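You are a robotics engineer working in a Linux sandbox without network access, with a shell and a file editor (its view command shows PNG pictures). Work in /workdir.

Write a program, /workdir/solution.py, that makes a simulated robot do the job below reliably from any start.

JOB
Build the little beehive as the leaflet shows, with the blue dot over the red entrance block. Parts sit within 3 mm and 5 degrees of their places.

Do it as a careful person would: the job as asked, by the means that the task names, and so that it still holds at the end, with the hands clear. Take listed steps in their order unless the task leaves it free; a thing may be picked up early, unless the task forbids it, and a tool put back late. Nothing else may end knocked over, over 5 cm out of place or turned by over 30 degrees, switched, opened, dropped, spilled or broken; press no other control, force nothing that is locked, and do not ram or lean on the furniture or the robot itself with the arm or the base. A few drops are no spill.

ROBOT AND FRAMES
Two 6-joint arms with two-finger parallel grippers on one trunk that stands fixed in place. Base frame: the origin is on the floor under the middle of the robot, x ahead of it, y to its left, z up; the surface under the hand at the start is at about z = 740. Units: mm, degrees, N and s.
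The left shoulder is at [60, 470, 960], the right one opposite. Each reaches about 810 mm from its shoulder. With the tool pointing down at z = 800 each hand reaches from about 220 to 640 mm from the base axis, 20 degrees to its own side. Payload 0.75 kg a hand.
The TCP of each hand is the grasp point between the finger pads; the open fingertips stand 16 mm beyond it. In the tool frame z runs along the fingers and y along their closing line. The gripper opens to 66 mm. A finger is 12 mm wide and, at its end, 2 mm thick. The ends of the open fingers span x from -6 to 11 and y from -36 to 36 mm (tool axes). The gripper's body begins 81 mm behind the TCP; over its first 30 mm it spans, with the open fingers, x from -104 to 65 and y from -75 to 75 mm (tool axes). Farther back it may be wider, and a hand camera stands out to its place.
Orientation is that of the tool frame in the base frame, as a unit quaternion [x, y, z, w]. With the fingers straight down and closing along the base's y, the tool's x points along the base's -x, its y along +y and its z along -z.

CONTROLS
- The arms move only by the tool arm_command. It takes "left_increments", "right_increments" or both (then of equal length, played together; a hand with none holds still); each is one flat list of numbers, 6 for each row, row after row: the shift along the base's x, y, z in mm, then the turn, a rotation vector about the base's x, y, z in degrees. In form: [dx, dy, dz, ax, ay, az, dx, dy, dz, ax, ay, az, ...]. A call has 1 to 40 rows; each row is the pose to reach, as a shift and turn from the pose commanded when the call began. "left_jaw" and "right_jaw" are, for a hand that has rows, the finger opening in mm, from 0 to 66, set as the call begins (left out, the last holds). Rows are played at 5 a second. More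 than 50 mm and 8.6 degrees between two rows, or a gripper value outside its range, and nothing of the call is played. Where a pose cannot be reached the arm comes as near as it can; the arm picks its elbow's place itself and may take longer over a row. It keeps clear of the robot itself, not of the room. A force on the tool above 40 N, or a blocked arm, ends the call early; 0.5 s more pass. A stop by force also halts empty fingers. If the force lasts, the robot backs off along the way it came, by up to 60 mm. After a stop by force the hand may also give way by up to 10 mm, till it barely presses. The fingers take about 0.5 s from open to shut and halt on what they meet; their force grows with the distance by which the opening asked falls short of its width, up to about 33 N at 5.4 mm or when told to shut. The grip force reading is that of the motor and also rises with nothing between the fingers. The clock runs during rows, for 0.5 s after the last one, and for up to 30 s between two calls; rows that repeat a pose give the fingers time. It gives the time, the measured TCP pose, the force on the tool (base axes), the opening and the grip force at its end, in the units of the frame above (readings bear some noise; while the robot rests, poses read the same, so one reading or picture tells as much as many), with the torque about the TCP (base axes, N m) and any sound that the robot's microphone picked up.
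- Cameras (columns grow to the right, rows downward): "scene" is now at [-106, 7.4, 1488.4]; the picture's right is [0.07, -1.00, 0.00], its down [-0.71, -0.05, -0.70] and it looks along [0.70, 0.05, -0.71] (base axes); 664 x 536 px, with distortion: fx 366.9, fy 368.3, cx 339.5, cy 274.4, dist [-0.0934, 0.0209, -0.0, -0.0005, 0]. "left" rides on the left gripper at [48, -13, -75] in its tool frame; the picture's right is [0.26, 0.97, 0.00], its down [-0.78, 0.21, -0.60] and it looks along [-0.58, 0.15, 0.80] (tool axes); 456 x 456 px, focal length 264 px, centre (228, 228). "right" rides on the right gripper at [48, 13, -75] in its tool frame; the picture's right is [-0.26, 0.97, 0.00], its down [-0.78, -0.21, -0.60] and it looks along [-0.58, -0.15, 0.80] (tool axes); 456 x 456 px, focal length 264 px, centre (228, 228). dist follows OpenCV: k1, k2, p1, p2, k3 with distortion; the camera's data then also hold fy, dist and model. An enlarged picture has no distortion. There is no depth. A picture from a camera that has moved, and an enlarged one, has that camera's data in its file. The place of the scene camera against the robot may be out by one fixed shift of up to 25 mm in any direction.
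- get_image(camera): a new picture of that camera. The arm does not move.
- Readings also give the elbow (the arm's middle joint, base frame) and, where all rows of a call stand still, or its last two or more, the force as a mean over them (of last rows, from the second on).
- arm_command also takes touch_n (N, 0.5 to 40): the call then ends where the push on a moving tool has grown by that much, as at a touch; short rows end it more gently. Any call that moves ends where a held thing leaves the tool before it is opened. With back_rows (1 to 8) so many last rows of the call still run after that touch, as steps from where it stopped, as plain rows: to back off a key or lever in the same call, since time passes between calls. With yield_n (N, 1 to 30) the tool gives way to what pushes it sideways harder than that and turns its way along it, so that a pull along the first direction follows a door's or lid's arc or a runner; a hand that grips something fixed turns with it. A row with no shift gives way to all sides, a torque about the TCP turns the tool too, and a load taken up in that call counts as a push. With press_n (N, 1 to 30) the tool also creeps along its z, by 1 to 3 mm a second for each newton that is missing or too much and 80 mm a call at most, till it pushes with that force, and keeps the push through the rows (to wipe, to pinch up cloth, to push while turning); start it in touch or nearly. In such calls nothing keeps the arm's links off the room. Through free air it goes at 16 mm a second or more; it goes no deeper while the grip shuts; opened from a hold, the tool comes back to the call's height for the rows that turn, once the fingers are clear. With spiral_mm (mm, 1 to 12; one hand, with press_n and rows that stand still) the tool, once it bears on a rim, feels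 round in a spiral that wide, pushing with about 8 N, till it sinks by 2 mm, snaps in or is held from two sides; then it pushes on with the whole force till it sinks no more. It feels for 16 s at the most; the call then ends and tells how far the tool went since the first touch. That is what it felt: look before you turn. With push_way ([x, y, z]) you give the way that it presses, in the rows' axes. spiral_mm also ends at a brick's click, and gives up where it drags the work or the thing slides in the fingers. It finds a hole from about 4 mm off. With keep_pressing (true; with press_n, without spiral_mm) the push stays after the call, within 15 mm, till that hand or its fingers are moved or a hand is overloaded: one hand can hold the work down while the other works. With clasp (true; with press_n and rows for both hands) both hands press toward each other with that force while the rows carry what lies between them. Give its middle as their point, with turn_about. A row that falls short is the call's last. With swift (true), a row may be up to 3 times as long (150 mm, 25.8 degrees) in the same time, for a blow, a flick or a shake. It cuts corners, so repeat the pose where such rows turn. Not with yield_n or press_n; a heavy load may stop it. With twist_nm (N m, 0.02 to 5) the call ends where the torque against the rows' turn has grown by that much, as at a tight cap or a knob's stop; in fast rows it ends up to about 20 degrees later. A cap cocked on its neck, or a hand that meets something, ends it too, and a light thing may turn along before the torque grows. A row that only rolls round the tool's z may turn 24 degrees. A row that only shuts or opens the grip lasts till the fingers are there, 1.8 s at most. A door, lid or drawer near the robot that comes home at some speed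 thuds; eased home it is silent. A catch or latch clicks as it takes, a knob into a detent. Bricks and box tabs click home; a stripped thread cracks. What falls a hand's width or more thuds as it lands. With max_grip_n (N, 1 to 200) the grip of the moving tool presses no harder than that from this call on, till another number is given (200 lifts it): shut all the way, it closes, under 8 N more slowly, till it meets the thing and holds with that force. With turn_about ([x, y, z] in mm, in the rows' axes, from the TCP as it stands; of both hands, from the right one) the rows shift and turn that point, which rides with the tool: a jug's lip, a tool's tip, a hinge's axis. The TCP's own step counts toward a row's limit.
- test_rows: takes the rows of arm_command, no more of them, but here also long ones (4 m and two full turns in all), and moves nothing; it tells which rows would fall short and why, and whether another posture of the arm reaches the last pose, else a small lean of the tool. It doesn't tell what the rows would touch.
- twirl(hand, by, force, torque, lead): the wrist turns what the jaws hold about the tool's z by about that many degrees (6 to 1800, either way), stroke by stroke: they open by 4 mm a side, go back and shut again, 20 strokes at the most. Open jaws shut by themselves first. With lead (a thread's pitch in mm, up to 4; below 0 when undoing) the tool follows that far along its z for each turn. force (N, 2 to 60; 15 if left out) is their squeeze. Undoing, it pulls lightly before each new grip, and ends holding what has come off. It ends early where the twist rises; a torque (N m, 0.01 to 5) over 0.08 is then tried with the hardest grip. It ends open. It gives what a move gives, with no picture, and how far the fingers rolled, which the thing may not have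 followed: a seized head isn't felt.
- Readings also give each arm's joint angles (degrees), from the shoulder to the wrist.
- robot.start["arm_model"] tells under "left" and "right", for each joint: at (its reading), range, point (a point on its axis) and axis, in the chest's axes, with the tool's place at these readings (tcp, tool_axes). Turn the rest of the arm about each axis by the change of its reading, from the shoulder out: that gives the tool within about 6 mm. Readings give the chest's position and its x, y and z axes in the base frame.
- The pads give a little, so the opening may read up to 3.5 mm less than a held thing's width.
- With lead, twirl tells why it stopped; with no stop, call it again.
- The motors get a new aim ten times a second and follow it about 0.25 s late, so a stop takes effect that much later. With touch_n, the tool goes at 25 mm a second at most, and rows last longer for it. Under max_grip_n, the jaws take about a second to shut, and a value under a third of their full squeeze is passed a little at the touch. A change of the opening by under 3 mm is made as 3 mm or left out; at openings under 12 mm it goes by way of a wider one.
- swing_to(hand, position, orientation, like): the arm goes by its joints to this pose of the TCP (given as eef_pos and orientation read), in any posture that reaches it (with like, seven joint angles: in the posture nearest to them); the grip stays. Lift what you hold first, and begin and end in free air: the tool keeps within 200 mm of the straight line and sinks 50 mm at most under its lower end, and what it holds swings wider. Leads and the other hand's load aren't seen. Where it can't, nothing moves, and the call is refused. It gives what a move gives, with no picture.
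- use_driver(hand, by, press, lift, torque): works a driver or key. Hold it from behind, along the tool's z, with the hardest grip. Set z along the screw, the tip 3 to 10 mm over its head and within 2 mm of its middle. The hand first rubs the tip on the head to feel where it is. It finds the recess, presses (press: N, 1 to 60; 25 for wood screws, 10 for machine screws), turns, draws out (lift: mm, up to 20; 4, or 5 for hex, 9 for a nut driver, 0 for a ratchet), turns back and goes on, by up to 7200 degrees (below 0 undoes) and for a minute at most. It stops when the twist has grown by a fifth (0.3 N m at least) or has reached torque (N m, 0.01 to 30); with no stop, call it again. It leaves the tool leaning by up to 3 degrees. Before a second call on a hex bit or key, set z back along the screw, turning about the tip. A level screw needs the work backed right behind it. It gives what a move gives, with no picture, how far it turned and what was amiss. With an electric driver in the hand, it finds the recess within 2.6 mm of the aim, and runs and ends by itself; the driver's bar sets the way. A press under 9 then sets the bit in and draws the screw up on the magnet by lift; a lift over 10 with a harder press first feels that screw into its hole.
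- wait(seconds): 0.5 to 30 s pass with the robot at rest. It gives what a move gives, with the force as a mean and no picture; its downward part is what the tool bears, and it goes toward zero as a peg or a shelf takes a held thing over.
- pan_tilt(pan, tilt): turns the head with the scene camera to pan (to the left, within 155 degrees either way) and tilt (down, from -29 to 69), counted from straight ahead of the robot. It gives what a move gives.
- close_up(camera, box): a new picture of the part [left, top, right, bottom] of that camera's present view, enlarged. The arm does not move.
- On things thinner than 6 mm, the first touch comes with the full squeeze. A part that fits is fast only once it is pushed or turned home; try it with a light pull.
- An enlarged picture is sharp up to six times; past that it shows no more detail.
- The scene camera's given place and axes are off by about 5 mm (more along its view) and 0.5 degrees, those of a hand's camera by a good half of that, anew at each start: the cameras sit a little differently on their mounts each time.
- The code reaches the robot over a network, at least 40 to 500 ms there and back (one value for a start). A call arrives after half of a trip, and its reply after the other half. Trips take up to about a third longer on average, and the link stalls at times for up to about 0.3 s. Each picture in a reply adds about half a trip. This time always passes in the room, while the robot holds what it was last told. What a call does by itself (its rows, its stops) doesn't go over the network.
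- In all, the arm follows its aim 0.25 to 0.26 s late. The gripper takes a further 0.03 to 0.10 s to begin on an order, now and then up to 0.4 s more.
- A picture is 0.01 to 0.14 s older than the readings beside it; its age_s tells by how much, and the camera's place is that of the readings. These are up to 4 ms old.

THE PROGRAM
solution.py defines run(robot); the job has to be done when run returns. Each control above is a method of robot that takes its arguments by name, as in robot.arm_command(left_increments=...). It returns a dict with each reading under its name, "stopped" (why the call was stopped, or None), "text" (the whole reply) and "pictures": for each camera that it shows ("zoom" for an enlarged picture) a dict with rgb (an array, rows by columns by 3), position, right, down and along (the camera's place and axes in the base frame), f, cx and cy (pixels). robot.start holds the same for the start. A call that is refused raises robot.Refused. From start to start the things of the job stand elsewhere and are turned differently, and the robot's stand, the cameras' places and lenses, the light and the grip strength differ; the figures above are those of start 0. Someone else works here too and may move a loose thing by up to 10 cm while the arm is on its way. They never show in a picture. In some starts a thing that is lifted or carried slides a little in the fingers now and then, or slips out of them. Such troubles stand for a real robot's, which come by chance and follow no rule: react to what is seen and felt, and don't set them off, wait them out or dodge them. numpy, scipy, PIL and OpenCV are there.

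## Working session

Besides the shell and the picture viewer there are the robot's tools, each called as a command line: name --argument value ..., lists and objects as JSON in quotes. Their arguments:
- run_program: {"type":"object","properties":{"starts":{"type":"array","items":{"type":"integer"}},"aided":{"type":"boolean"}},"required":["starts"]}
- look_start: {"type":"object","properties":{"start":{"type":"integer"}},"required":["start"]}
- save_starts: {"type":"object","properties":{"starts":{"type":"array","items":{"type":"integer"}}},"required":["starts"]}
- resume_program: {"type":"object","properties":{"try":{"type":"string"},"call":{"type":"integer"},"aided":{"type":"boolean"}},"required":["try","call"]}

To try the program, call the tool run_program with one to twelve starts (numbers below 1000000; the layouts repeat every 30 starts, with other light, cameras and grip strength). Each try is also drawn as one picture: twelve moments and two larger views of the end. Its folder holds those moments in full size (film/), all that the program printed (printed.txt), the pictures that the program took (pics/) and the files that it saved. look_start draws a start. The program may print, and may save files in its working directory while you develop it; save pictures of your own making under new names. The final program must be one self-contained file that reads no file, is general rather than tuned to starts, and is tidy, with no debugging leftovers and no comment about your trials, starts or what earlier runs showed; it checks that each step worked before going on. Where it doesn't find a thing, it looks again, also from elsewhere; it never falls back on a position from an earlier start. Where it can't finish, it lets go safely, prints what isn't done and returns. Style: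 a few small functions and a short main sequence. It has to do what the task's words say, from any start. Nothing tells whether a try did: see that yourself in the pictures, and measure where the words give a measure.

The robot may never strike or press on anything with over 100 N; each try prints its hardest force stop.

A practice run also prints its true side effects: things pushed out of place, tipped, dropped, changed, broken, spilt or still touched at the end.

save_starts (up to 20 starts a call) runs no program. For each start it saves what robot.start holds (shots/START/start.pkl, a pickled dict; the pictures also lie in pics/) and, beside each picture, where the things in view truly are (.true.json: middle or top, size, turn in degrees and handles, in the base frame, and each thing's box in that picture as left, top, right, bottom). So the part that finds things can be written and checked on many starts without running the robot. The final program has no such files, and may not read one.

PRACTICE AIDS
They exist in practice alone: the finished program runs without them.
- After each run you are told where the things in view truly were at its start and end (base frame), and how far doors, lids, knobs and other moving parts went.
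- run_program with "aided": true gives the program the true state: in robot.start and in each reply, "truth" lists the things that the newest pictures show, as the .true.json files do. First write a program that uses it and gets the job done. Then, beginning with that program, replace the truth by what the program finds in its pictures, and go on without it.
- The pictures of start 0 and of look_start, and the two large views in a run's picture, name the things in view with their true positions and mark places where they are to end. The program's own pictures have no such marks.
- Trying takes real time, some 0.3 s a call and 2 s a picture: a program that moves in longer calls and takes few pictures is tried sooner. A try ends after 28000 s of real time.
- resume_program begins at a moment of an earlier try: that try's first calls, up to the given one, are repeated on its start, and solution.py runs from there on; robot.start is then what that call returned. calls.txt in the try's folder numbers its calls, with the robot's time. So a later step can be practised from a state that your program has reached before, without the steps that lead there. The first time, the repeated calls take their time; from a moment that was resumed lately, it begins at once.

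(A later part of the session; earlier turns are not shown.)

```bash
cd /workdir && cat src/f_*.py src/g_*.py
```

```text
# ---------------------------------------------------------------- finding things anywhere on the table

CELL = 6
AREA = np.stack(np.meshgrid(np.arange(140, 900, CELL), np.arange(-680, 740, CELL), indexing='ij'), -1)
NOWHERE = move(z=-5000)
LOOKS_LIKE = np.eye(len(COLOURS), dtype=np.float32)
LOOKS_LIKE[[WOOD, WHITE, GREY, GREY, COMB, COMB, COMB], [WHITE, GREY, ROBOT, WHITE, ROBOT, TABLE, WOOD]] = 0.8, *[0.5] * 6


def area_pixels(view, height):
    return view.project(np.dstack([AREA, np.full(AREA.shape[:2], TABLE_Z + height)]))[0]


def colour_labels(view):
    """For each pixel the material nearest to its colour, judged against the colour of the table."""
    def nearest(colours, table):
        costs = [(colours - c).var(-1) + 0.03 * (colours - c).mean(-1) ** 2 for c in COLOURS - COLOURS[TABLE] + table]
        return np.argmin(costs, axis=0).astype(np.uint8)

    colours, pixels = np.log(view.smooth), area_pixels(view, 0)[15:-30, 30:-20]
    samples, table = lookup(colours, pixels)[view.shows(pixels)], COLOURS[TABLE]
    for _ in range(4):
        table = np.median(np.vstack([samples[nearest(samples, table) == TABLE], table]), axis=0)
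    return nearest(colours, table)


def table_top(view, labels):
    """Which cells of the area lie within the outline of the table."""
    pixels = area_pixels(view, 0)
    bare = np.uint8((lookup(np.float32(labels == TABLE), pixels) > 0.5) & view.shows(pixels))
    _, patches, stats, _ = cv2.connectedComponentsWithStats(cv2.morphologyEx(bare, cv2.MORPH_OPEN, np.ones((5, 5))))
    cells = cv2.findNonZero(np.uint8((patches > 0) & (stats[patches, cv2.CC_STAT_AREA] > 300)))
    return np.zeros_like(bare) if cells is None else cv2.fillConvexPoly(np.zeros_like(bare), cv2.convexHull(cells), 1)


def likely_spots(world, view, labels, body, count=5):
    """Places where a patch of the body's colour and size shows that no other body accounts for."""
    likeness = LOOKS_LIKE[[b.shape.materials[0] for b in world.riders(body)]].max(0)
    pixels = area_pixels(view, body.shape.middle[2])
    mask = lookup(likeness[labels], pixels) * view.shows(pixels) * table_top(view, labels)
    mask[mask > 0] *= cast(world.others(), view.camera.pose[:3, 3], view.rays(pixels[mask > 0]))[2] == TABLE
    size = body.shape.radius / CELL
    heat = cv2.GaussianBlur(mask, (0, 0), 0.4 * size) - 0.7 * cv2.GaussianBlur(mask, (0, 0), 0.8 * size)
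    least = max(0.02, 0.3 * heat.max())
    for _ in range(count):
        if heat.max() > least:
            spot = AREA[np.unravel_index(heat.argmax(), heat.shape)]
            heat[norm(AREA - spot, axis=2) < 0.8 * body.shape.radius] = 0
            yield spot


def rating(edges, labels, offsets=np.zeros((1, 1, 2)), stride=1):
    """How well the picture shows these edges and the colours beside them, at each pixel offset."""
    count = sum(map(len, edges))
    every, scores = slice(None, None, 1 + count * offsets.size // 300000), [np.zeros((1, *offsets.shape[:2]))]
    for e in edges:
        scores.append(agreement(e, every, offsets, stride))
        for side, material in zip((-4, 4), e.beside):
            where = (e.pixels() + side * e.across)[every, None, None] + offsets + 0.5
            u, v = np.moveaxis(np.clip(where, 0, e.view.size - 1).astype(int), -1, 0)
            scores[-1] += 0.25 * LOOKS_LIKE[material[every, None, None], labels[v, u]]
    return np.vstack(scores).mean(0) * count / (count + 25)


def slide(world, view, labels, body, T, half=14):
    """Slide the body over the table from pose T to where it agrees best with the view."""
    world.put(body, T)
    (pixel,), (depth,) = view.project([body.middle])
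    stride = np.clip(np.round(0.6 * body.shape.radius * view.f / depth / half), 1, 9)
    grid = stride * np.stack(np.meshgrid(*[np.arange(-half, half + 1)] * 2), -1)
    scores = rating(edges_of(world, [view], world.riders(body)), labels, grid, stride)
    ray, eye = view.rays(pixel + grid.reshape(-1, 2)[[scores.argmax()]])[0], view.camera.pose[:3, 3]
    return scores.max(), move(*eye + ray * (body.middle - eye)[2] / min(ray[2], -0.1) - body.middle) @ T


def best_fit(world, views, body, guesses, spread, labels=None):
    """Fit the body from each guess and keep the best. Gives its support."""
    start = world.state()
    results = [(0, 0, start)]
    for T in guesses:
        world.restore(start)
        world.put(body, T, body.parent)
        world.loosen(body, spread)
        borne = fit(world, views, world.riders(body))
        looks = 0 if labels is None else rating(edges_of(world, views, world.riders(body)), labels).item()
        results.append((borne + 2 * looks, borne, world.state()))
    _, borne, state = max(results, key=lambda result: result[0])
    world.restore(state)
    return borne


def locate(world, view, body, stances):
    """Search the whole view for the body, resting on the table in one of these stances. Gives its support."""
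    world.put(body, NOWHERE)
    labels = colour_labels(view)
    guesses = [move(*spot, TABLE_Z) @ rz(yaw) @ stance for spot in likely_spots(world, view, labels, body)
               for stance in stances for yaw in range(0, 360, 12)]
    for kept in (16, 6):
        slid = sorted((slide(world, view, labels, body, T) for T in guesses), key=lambda guess: -guess[0])
        guesses = [T for _, T in slid[:kept]]
    return best_fit(world, [view], body, guesses, (8, 8, 0.1, 0, 0, 5), labels)


# ---------------------------------------------------------------- planning

Hold = namedtuple('Hold', 'point heading width jaw tilt cost')
HOLDS = {
    'block': [Hold((0, 0, 12), 0, 15, 32, 50, 0), Hold((0, 0, 11.5), 90, 60, 66, 50, 2)],
    'box': [Hold((4, y, 95), 0, 7.2, 26, 30, 0) for y in (-61.4, 61.4)],
    'screen': [Hold((0, y, 110), 90, 5, 24, 60, abs(y) / 30) for y in (0, -45, 45)],
    'feeder': [Hold((0, 0, 104), 0, 4, 22, 20, 0), *[Hold((0, y, 98), 90, 36, 56, 70, 1) for y in (0, -34, 34)]],
    'frame': [Hold((0, 0, 96.5), 90, 8, 24, 50, 0), *[Hold((0, y, 83), 90, 20, 33, 60, 1) for y in (-46, 46)]],
    'board': [Hold((0, 0, 19), heading, 24, 44, 50, 0) for heading in range(0, 180, 15)],
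    'roof': [Hold((0, 0, 66), 0, 16.4, 36, 40, 0)],
}
PAD = move(3.5, 0, 10)
BACK = move(z=-50)
HAND_GAP = 20
Grasp = namedtuple('Grasp', 'local width jaw cost')
Visit = namedtuple('Visit', 'cost reach grasp place')
Plan = namedtuple('Plan', 'cost take meeting leave')


def grasps(part):
    """Tool poses on a part, in its frame. Leaning a little, with the camera on top, shows the most."""
    for hold, turn in product(HOLDS[part.name], (0, 180)):
        for tilt in range(-hold.tilt, hold.tilt + 1, 10):
            T = tool(hold.point, hold.heading + turn, tilt) @ inv(PAD)
            if room(fingers_at(T, hold.jaw) + [(SHAPES['palm'], T)], [(part.shape, np.eye(4))], 2) > 0.8:
                yield Grasp(T, hold.width, hold.jaw, hold.cost + ((tilt - 10) / 40) ** 2)


def lift_for(world, part, T):
    """How far a part has to rise from pose T to be clear of all that stands close by."""
    near = [other for other in world.others(part) if other[0].materials[0] != ROBOT and other[0] is not SHAPES['leaflet']
            and room([(part.shape, T)], [other]) < 30]
    top = max([apply(U, shape.corners)[:, 2].max() for shape, U in near], default=TABLE_Z)
    return move(z=top - TABLE_Z - headroom([(part.shape, T)]) + 22)


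def stations(T, grasp, lift):
    return [T @ grasp.local, T @ grasp.local @ BACK, lift @ T @ grasp.local]


def has_room(reach, poses, jaw, obstacles):
    for T in (*poses, between(poses[0], poses[1], 0.4)):
        fingers, limbs = fingers_at(T, jaw), reach.limbs(reach.angles(T))
        for solids, margin in ((fingers[:2], 1), (fingers[2:] + limbs, 7)):
            if min(headroom(solids), room(solids, obstacles, margin)) < margin:
                return False
    return True


def visits(rig, part, places, choices):
    """Those choices of (reach, grasp) with which the part can be taken from or left at one of the places."""
    obstacles, found = rig.world.others(part, *[arm.base for arm in rig.arms]), []
    for T in places:
        lift = lift_for(rig.world, part, T)
        for reach, grasp in choices:
            poses = stations(T, grasp, lift)
            cost = reach.strain(*poses) + grasp.cost / 2
            if cost < np.inf and has_room(reach, poses, grasp.jaw, obstacles):
                found.append(Visit(cost, reach, grasp, T))
    return sorted(found, key=lambda visit: visit.cost)


def direct_plans(takes, leaves):
    return [Plan(a.cost + b.cost, a, None, b) for a, b in product(takes, leaves)
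            if a.reach is b.reach and a.grasp is b.grasp]


def meeting_plans(rig, part, takes, leaves):
    """Plans in which one hand passes the part to the other in the air."""
    obstacles, plans = rig.world.others(part, *[arm.base for arm in rig.arms]), []
    pairs = [(a, b) for a, b in product(takes, leaves) if a.reach is not b.reach]
    for a, b in sorted(pairs, key=lambda pair: pair[0].cost + pair[1].cost):
        hands = [fingers_at(g.local, g.jaw) + [(SHAPES['palm'], g.local)] for g in (a.grasp, b.grasp)]
        if len(plans) >= 5 or room(*hands) < HAND_GAP:
            continue
        options = []
        for x, y, yaw, lean in product((290, 370), (-70, 0, 70), range(0, 360, 20), (-20, 0, 20)):
            T = move(x, y, 1050) @ rx(lean) @ rz(yaw) @ move(z=-part.shape.high[2])
            cost = sum(v.reach.strain(*stations(T, v.grasp, move())[:2]) for v in (a, b))
            options.append((cost + abs(lean) / 100 + abs(y) / 700, T))
        for cost, T in sorted(options, key=lambda option: option[0])[:12]:
            limbs = [v.reach.limbs(v.reach.angles(T @ v.grasp.local)) for v in (a, b)]
            if cost < np.inf and room(*limbs) >= HAND_GAP and room([(part.shape, T), *limbs[0], *limbs[1]], obstacles) >= 25:
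                plans.append(Plan(a.cost + b.cost + cost + 2, a, T, b))
                break
    return plans


def stopover_plans(rig, part, takes, leaves):
    """Plans that first set the part down on a free spot of the table, from where it can be taken better."""
    obstacles, plans = rig.world.others(part, *[arm.base for arm in rig.arms]), []
    spots = [move(x, y, TABLE_Z) @ rz(yaw)
             for x, y, yaw in RNG.permutation(list(product(range(240, 600, 25), range(-300, 450, 25), range(0, 360, 15))))]
    for T in spots:
        if len(plans) < 25 and rig.on_table(apply(T, part.shape.corners)) and room([(part.shape, T)], obstacles) > 18:
            for onward in visits(rig, part, [T], [(v.reach, v.grasp) for v in leaves[:12]])[:1]:
                there = direct_plans(takes, visits(rig, part, [T], [(v.reach, v.grasp) for v in takes[:12]]))
                plans += [plan._replace(cost=plan.cost + onward.cost + 4) for plan in there[:1]]
    return plans


def choose_plan(rig, part, places):
    """The best way to bring a part to one of these poses, or else a step nearer to that."""
    choices = list(product(map(Reach, rig.arms), grasps(part)))
    takes, leaves = visits(rig, part, [part.pose], choices), visits(rig, part, places, choices)
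    plans = direct_plans(takes, leaves)
    for more, worth in ((meeting_plans, 4), (stopover_plans, 8)):
        if takes and leaves and all(plan.cost > worth for plan in plans):
            plans += more(rig, part, takes, leaves)
    if not plans:
        raise Trouble(f'no hand can bring the {part.name} to its place')
    return min(plans, key=lambda plan: plan.cost)


def spaced(reach, corners):
    """Joint angles along a chain of postures, as far apart as the rows of a call may be."""
    fine = np.vstack([np.linspace(a, b, 16) for a, b in zip(corners, corners[1:])])
    poses = [reach.pose(angles) for angles in fine]
    way = np.cumsum([0] + [max(np.divide(gap(A, B), (32, 5.5))) + 1e-6 for A, B in zip(poses, poses[1:])])
    return list(np.transpose([np.interp(eased(way[-1]) * way[-1], way, column) for column in fine.T]))


def detours(reach, start, goal):
    """Chains of postures from start to goal, the plainest first."""
    def raised(angles, height):
        T = reach.pose(angles)
        inward = 0.3 * height * unit((reach.base - T)[:2, 3])
        higher = reach.angles(move(*inward, height) @ T)
        return np.clip(angles + (higher - angles + 180) % 360 - 180, *LIMITS.T)

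    yield [start, goal]
    for height in (40, 90, 160):
        up, over = raised(start, height), raised(goal, height)
        yield from ([start, up, goal], [start, over, goal], [start, up, over, goal])
    for size in np.linspace(10, 40, 60):
        up, over = raised(start, RNG.uniform(0, 120)), raised(goal, RNG.uniform(0, 120))
        yield [start, up, np.clip((up + over) / 2 + RNG.normal(0, size, 6), *LIMITS.T), over, goal]


def travel(arm, goal):
    """Go through free air to these joint angles."""
    reach, obstacles = Reach(arm), arm.world.others(arm.base)

    def clearance(angles):
        solids = reach.solids(angles)
        return min(room(solids, obstacles, 25), headroom(solids))

    ends = [(angles, clearance(angles) - 3) for angles in (arm.angles, goal)]
    for corners in detours(reach, arm.angles, goal):
        path = spaced(reach, corners)
        if all(clearance(q) >= min(22, *[least + 0.4 * norm(q - end) for end, least in ends]) for q in RNG.permutation(path)):
            return arm.play(path)
    raise Trouble(f'the {arm.name} arm finds no free way')


def viewpoint(rig, arm, points, keep_off=()):
    """Joint angles from which this arm's camera sees the points best, from another side than the scene camera."""
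    reach, centre, options = Reach(arm), np.mean(points, axis=0), []
    obstacles = rig.world.others(arm.base) + list(keep_off)
    scene_way = unit(centre - rig.scene.body.pose[:3, 3])
    for heading, tilt, distance, roll in product(range(0, 360, 20), (30, 45, 60, 75), (250, 330, 420, 520), (-50, 0, 50)):
        T = tool(centre, heading, tilt - 15) @ rz(roll) @ move(z=-distance) @ ry(15) @ move(-48, 0, 75)
        way = unit(centre - apply(T, (48, 0, -75)))
        options.append((reach.strain(T) + distance / 500 - norm(np.cross(way, scene_way))
                        + norm(reach.angles(T) - arm.angles) / 600, T))
    best = (np.inf, arm.rest)
    for cost, T in sorted(options, key=lambda option: option[0]):
        if cost < best[0]:
            solids, eye = reach.solids(reach.angles(T)), apply(T, (48, 0, -75))
            if min(headroom(solids), room(solids, obstacles, 50)) >= 50:
                hidden = cast(obstacles, eye, unit(points - eye))[0] < norm(points - eye, axis=1) - 3
                best = min(best, (cost + 3 * hidden.mean(), reach.angles(T)), key=lambda option: option[0])
    return best[1]
```

```bash
cd /workdir && cat src/h_*.py src/i_*.py; cat dv.py tplan.py
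```

```text
# ---------------------------------------------------------------- looking

ON_TABLE = np.array([1, 1, 0.05, 0.02, 0.02, 0.5])
IN_SLOT = np.array([1, 1, 0.3, 0.3, 1, 0.5])
IN_HAND = np.array([1, 0.15, 1, 0.5, 1.2, 0.4])
LOOKOUTS = [((400, 360, 1040), 60, 30), ((390, 200, 1040), -110, 30), ((330, 140, 1030), 10, 40),
            ((330, 120, 1020), 180, 20), ((500, 150, 1050), -80, 25), ((540, 400, 1050), -60, 25)]
SEEN, CLEARLY_SEEN = 0.3, 0.48


class Rig:
    """The robot, and the things of the job."""

    def __init__(self, robot):
        self.world = world = World()
        world.add('trunk')
        self.arms = [Arm(robot, world, name) for name in ('left', 'right')]
        for arm in self.arms[::-1]:
            arm.swing_to_rest()
        robot.pan_tilt(pan=5, tilt=52)
        picture = robot.get_image(camera='scene')['pictures']['scene']
        turn = Rotation.from_matrix(np.transpose([picture[k] for k in ('right', 'down', 'along')])).as_rotvec(degrees=True)
        self.scene = Camera(robot, 'scene', world.add('eye', pose(picture['position'], turn), None, (11, 11, 13, 0.5, 0.5, 0.5)))
        self.things = {name: world.add(name, NOWHERE, None, np.zeros(6))
                       for name in ('roof', 'feeder', 'leaflet', 'box', 'rack', 'floor', 'board', 'block')}
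        self.things['screen'] = world.add('screen', move(100, 0, 12) @ ry(2), self.things['rack'], 2 * IN_SLOT)
        self.frames = [world.add('frame', move(x, 0, 12), self.things['rack'], IN_SLOT) for x in range(60, -101, -40)]
        self.table = None

    def other(self, arm):
        return self.arms[arm is self.arms[0]]

    def on_table(self, points):
        cells = np.clip((points[:, :2] - AREA[0, 0]) / CELL, 0, np.array(AREA.shape[:2]) - 1).astype(int)
        return self.table[cells[:, 0], cells[:, 1]].all()


def outline_of(*bodies):
    return np.vstack([apply(body.pose, body.shape.points) for body in bodies])


def views_of(points, cameras):
    return [view for view in (camera.view(points) for camera in cameras) if view]


def track(world, views, body, spread, frame=None):
    """Fit a body that should be near its believed place, and farther off if it is not. Gives its support."""
    start, results = world.state(), []
    for factor, doubt in ((1, 0), (3, 0.02), (8, 0.05)):
        world.restore(start)
        world.loosen(body, factor * spread, frame)
        results.append((fit(world, views, world.riders(body)) - doubt, world.state()))
        if results[-1][0] > CLEARLY_SEEN:
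            break
    borne, state = max(results, key=lambda result: result[0])
    world.restore(state if borne > SEEN else start)
    return borne


def go_to_lookout(arm, lookout):
    (x, y, z), heading, tilt = lookout
    travel(arm, Reach(arm).angles(tool((x, y * arm.side, z), heading * arm.side, tilt)))


def vantages(rig):
    """The scene camera with both arms out of its way, then the hand cameras from place to place."""
    for arm in rig.arms:
        retire(arm)
    yield rig.scene
    for arm in rig.arms:
        for lookout in LOOKOUTS[::-1]:
            go_to_lookout(arm, lookout)
            yield arm.camera
        retire(arm)


def retire(arm):
    if np.abs(arm.angles - arm.rest).max() > 5:
        travel(arm, arm.rest)


def spot(rig, camera, view, body):
    """Look for a body all over one view, and make sure of it in an enlarged one."""
    yaws = range(-130, -49, 10) if body.name == 'leaflet' else range(0, 360, 12)
    if locate(rig.world, view, body, [rz(yaw) for yaw in yaws]) > 0.15:
        views = views_of(outline_of(*rig.world.riders(body)), [camera])
        guesses = [body.pose, body.pose @ rz(180)][:1 + (body.name in ('floor', 'box'))]
        if best_fit(rig.world, views, body, guesses, 6 * ON_TABLE) > SEEN:
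            return True
    rig.world.put(body, NOWHERE)
    return False


def find(rig, body):
    if not any(spot(rig, camera, camera.view(), body) for camera in vantages(rig)):
        raise Trouble(f'the {body.name} is nowhere to be seen')


def calibrate(rig, arm):
    """Learn where the hand camera sits from the fingers, and the arm's errors from the things on the table."""
    world = rig.world
    things = [b for b in (*rig.things.values(), *rig.frames) if b.name != 'leaflet']
    for lookout in LOOKOUTS[:4]:
        go_to_lookout(arm, lookout)
        views = [arm.camera.view()]
        for bodies in (arm.fingers[:2], things):
            start = world.state()
            for _ in range(4):
                if fit(world, views, bodies) > CLEARLY_SEEN:
                    break
                world.restore(start)
    retire(arm)


def survey(rig):
    view = rig.scene.view()
    rig.table = cv2.erode(table_top(view, colour_labels(view)), np.ones((9, 9)))
    missing = [body for body in rig.things.values() if not spot(rig, rig.scene, view, body)]
    for arm in rig.arms:
        calibrate(rig, arm)
    for body in missing:
        find(rig, body)


# ---------------------------------------------------------------- handling

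def make_way(arm, solids):
    if room(Reach(arm).solids(arm.angles), solids, 60) < 60:
        retire(arm)


def swept(visit, part, poses):
    """What the arm and the part take up at these tool poses."""
    return [solid for T in poses for solid in (*visit.reach.limbs(visit.reach.angles(T)), *fingers_at(T, visit.grasp.jaw),
                                               (part.shape, T @ inv(visit.grasp.local)))]


def watch_load(rig, arm, views, factor):
    """See how the part lies in the fingers."""
    part = arm.load
    if arm.opening < arm.held_width - 2.5 or track(rig.world, views, part, factor * IN_HAND, arm.hand.pose @ PAD) < SEEN:
        raise Trouble(f'the {part.name} is not in the {arm.name} hand as it should be')


def watch_part(rig, part, cameras):
    """See where a part is, whether it stands on the table, sits in something or is held."""
    views = views_of(outline_of(part), cameras)
    holder = next((arm for arm in rig.arms if arm.load is part), None)
    if holder:
        return watch_load(rig, holder, views, 1.5)
    stand = next(body for body in rig.world.unsure if body.parent is None and part.rides_on(body))
    if track(rig.world, views, stand, ON_TABLE) < SEEN or (part.parent and track(rig.world, views, part, IN_SLOT) < SEEN):
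        raise Trouble(f'the {part.name} is not where it was')


def close_on(rig, arm, part, grasp, cameras):
    """Bring the open hand to the part, steered by the cameras, and shut it."""
    arm.grip(grasp.jaw)
    travel(arm, Reach(arm).angles(part.pose @ grasp.local @ BACK))
    expected = part.pose
    for back in (move(z=-24), move()):
        watch_part(rig, part, cameras)
        if max(np.divide(gap(expected, part.pose), (15, 10))) > 1:
            raise Trouble(f'the {part.name} has moved')
        arm.line(part.pose @ grasp.local @ back)
        arm.settle(part.pose @ grasp.local @ back, 0.7)
    arm.grip(0)
    if not grasp.width - 4 < arm.opening < grasp.width + 3:
        raise Trouble(f'the {arm.name} hand missed the {part.name}')


def take_up(rig, arm, part):
    arm.load, arm.held_width = part, arm.opening
    rig.world.put(part, part.pose, arm.hand)
    rig.world.loosen(part, (0.7, 1, 0.7, 2, 1, 1.5), arm.hand.pose @ PAD)


def let_go(arm, grasp):
    arm.grip(min(grasp.jaw, grasp.width + 14))
    arm.load = None
    arm.line(arm.hand.pose @ BACK)


def pick(rig, part, visit):
    arm, lift = visit.reach.arm, lift_for(rig.world, part, part.pose)
    make_way(rig.other(arm), swept(visit, part, stations(part.pose, visit.grasp, lift)))
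    close_on(rig, arm, part, visit.grasp, [arm.camera, rig.scene])
    take_up(rig, arm, part)
    arm.line(lift @ arm.hand.pose)


def hand_over(rig, part, plan):
    giver, taker = plan.take.reach.arm, plan.leave.reach.arm
    make_way(taker, swept(plan.take, part, [plan.meeting @ plan.take.grasp.local]))
    travel(giver, Reach(giver).angles(plan.meeting @ inv(part.local)))
    close_on(rig, taker, part, plan.leave.grasp, [taker.camera, rig.scene])
    take_up(rig, taker, part)
    let_go(giver, plan.take.grasp)


def aim(rig, arm, seat, height, factor):
    """Hold the part at this height over its seat, as the three cameras see the two."""
    part = arm.load
    for _ in range(3):
        points = np.vstack([outline_of(part), apply(seat.pose(max(0, height - 50)), part.shape.points)])
        views = views_of(points, [arm.camera, rig.other(arm).camera, rig.scene])
        if seat.on and track(rig.world, views, rig.things['floor'], 0.5 * ON_TABLE) < SEEN:
            raise Trouble('the hive is not where it was')
        watch_load(rig, arm, views, factor)
        goal, factor = seat.pose(height) @ inv(part.local), 0.3
        far = max(np.divide(gap(arm.hand.pose, goal), (3, 1.5))) > 1
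        arm.line(goal, 5)
        arm.settle(goal, 0.4)
        if not far:
            break


def sink(arm, seat, height):
    """Lower the part to this height over its seat; tells whether it got there."""
    while True:
        now = (inv(seat.pose()) @ arm.load.pose)[2, 3]
        goal = height if now - height < 24 else now - 18
        arm.line(seat.pose(goal) @ inv(arm.load.local), 4)
        if (inv(seat.pose()) @ arm.load.pose)[2, 3] > goal + 3:
            return False
        if goal == height:
            return True


def insert(rig, arm, seat):
    """Lower the part into its seat, lining it up above each height at which it could catch."""
    for _ in range(4):
        aim(rig, arm, seat, seat.gates[0] + 7, 1)
        for gate in seat.gates:
            if not sink(arm, seat, gate + 3):
                break
            arm.settle(seat.pose(gate + 3) @ inv(arm.load.local), 0.4)
            if not sink(arm, seat, max(gate - 6, -1)):
                break
        else:
            if sink(arm, seat, -0.5):
                return
        arm.line(seat.pose(seat.gates[0] + 10) @ inv(arm.load.local), 5)
    raise Trouble(f'the {arm.load.name} does not go into its place')


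def place(rig, part, visit, seat):
    arm, lift = visit.reach.arm, lift_for(rig.world, part, seat.pose())
    watcher, solids = rig.other(arm), swept(visit, part, stations(seat.pose(), visit.grasp, lift))
    points = apply(seat.pose(seat.gates[0] + 7), part.shape.points)
    travel(watcher, viewpoint(rig, watcher, points, [solid for solid in solids if solid[0] is not part.shape]))
    travel(arm, Reach(arm).angles(lift @ seat.pose() @ inv(part.local)))
    aim(rig, arm, seat, lift[2, 3], 2)
    sink(arm, seat, seat.gates[0] + 7)
    insert(rig, arm, seat)
    rig.world.put(part, part.pose, seat.on)
    rig.world.loosen(part, (1, 1, 1, 0.7, 0.7, 0.7))
    let_go(arm, visit.grasp)
    watch_part(rig, part, [arm.camera, watcher.camera, rig.scene])


# ---------------------------------------------------------------- the job

class Seat(namedtuple('Seat', 'on local gates')):
    """A part's place on another body (or on the table), and the heights over it at which the part could catch."""

    def pose(self, height=0):
        return move(z=height) @ (self.on.pose if self.on else np.eye(4)) @ self.local


def is_seated(part, seats):
    return any(max(np.divide(gap(seat.pose() @ move(*part.shape.middle), part.pose @ move(*part.shape.middle)), (2.6, 3.5))) < 1
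               for seat in seats)


def fit_part(rig, part, seat):
    """Bring one part to its seat and see that it sits there."""
    seats = [seat] if part.name == 'box' else [seat, seat._replace(local=seat.local @ rz(180))]
    for _ in range(3):
        places = [s.pose() for s in seats]
        plan = choose_plan(rig, part, places)
        target = next((s for s, T in zip(seats, places) if T is plan.leave.place), Seat(None, plan.leave.place, [0]))
        pick(rig, part, plan.take)
        if plan.meeting is not None:
            hand_over(rig, part, plan)
        place(rig, part, plan.leave, target)
        if is_seated(part, seats):
            return
    raise Trouble(f'the {part.name} does not sit in its place')


def leaflet_steps(rig):
    things = rig.things
    floor, box = things['floor'], things['box']
    return [(things['block'], Seat(floor, move(0, -57.5, 22.5), [15.7])),
            (box, Seat(floor, move(z=38.2), [14])),
            (things['screen'], Seat(box, move(50, 0, -15.7), [110, 84])),
            (things['feeder'], Seat(box, move(74.5, 0, -15.7), [126, 100])),
            *[(frame, Seat(box, move(32 - 28 * k, 0, 5.2), [26])) for k, frame in enumerate(rig.frames)],
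            (things['board'], Seat(box, move(z=106), [4])),
            (things['roof'], Seat(box, move(z=100), [16]))]


def run(robot):
    rig = Rig(robot)
    survey(rig)
    for part, seat in leaflet_steps(rig):
        fit_part(rig, part, seat)
    for arm in rig.arms:
        retire(arm)
import pickle,json,time,sys,os,glob
os.environ['OMP_NUM_THREADS']='1'; os.environ['OPENBLAS_NUM_THREADS']='1'
from PIL import Image
for f in sorted(glob.glob('/workdir/src/?_*.py')): exec(compile(open(f).read(),f,'exec'))
np.set_printoptions(precision=2,suppress=True,linewidth=170)
def campose(p):
    T=np.eye(4); T[:3,:3]=Rotation.from_matrix(np.array([p['right'],p['down'],p['along']]).T).as_matrix(); T[:3,3]=p['position']; return T
def truth(s):
    th={}
    for c in ['scene','left','right']:
        for t in json.load(open(f'/workdir/shots/{s%30}/pics/000_{c}.true.json'))['things']: th[(t['name'],tuple(t['centre']))]=t
    out=[]
    for t in th.values():
        n=t['name'].split()[-1]; sh=SHAPES[n]; T=move(*t['centre'])@rz(t['yaw'])@move(*-sh.middle); T[2,3]=t['foot_top_z'][0]
        if n=='screen': T=T@move(-4.3,0,0)@ry(4)
        out.append((n,T))
    return out
def overlay(view,edges,k=1):
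    im=cv2.resize(view.rgb,None,fx=k,fy=k,interpolation=cv2.INTER_CUBIC).copy()
    for e in edges:
        if e.view is not view: continue
        off,clear=e.measure(3); sup=clear*np.exp(-.5*(off/np.hypot(.9,.45*e.scale))**2)
        for p,a,s in zip((e.pixels()+.5)*k-.5,e.across,sup):
            t=np.array([-a[1],a[0]])*1.5*k
            cv2.line(im,tuple(((p-t)*16).astype(int).tolist()),tuple(((p+t)*16).astype(int).tolist()),(0,255,255) if s>.4 else (255,0,255),1,cv2.LINE_AA,4)
    return im
def sheet(ims,n,out='/workdir/pics/a.png'):
    w=max(i.shape[1] for i in ims);h=max(i.shape[0] for i in ims)
    im=np.zeros((h*((len(ims)+n-1)//n),w*n,3),np.uint8)
    for k,i in enumerate(ims): im[h*(k//n):h*(k//n)+i.shape[0],w*(k%n):w*(k%n)+i.shape[1]]=i
    Image.fromarray(im).save(out)
def undist(p):
    K=np.array([[p['f'],0,p['cx']-.5],[0,p['fy'],p['cy']-.5],[0,0,1]]); N=K.copy(); N[1,1]=p['f']
    return dict(p,rgb=cv2.undistort(p['rgb'],K,np.array(p['dist']),None,N))
exec(open('dv.py').read())
def fake_rig(s):
    st=pickle.load(open(f'shots/{s}/start.pkl','rb')); rig=Rig.__new__(Rig); w=rig.world=World(); w.add('trunk'); rb=type('R',(),dict(start=st))
    rig.arms=[Arm(rb,w,n) for n in ('left','right')]
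    rig.scene=Camera(rb,'scene',w.add('eye',campose(st['pictures']['scene'])))
    TR=truth(s); names=[n for n,T in TR]
    if 'block' not in names: TR.append(('block',move(205,180,740)@rz(80)))
    B=[w.add(n,T,None,np.zeros(6)) for n,T in TR]; rig.things={b.name:b for b in B}
    rig.frames=sorted([b for b in B if b.name=='frame'],key=lambda b:b.pose[1,3])
    rig.table=np.uint8((AREA[...,0]>rig.things['board'].pose[0,3]-100))
    return rig
def gdesc(v):
    G=v.grasp.local; return f"{v.reach.arm.name[0]}{np.degrees(np.arcsin(G[2,0])):.0f}/{v.grasp.width:.0f}"
if __name__=='__main__':
  for s in range(int(sys.argv[1]),30,2):
    rig=fake_rig(s); out=[]; t=time.time()
    for part,seat in leaflet_steps(rig):
        seats=[seat] if part.name=='box' else [seat,seat._replace(local=seat.local@rz(180))]; places=[x.pose() for x in seats]
        for k in range(3):
            try: p=choose_plan(rig,part,places)
            except Trouble: out.append(part.name+' ***'); break
            out.append(f"{part.name[:2]} {p.cost:.1f} {gdesc(p.take)}"+('>'+gdesc(p.leave) if p.meeting is not None else ''))
            if any(T is p.leave.place for T in places): break
            out[-1]+=' STOP'; rig.world.put(part,p.leave.place)
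        rig.world.put(part,seat.pose(),seat.on)
    print(s,round(time.time()-t),' | '.join(out),flush=True)
```

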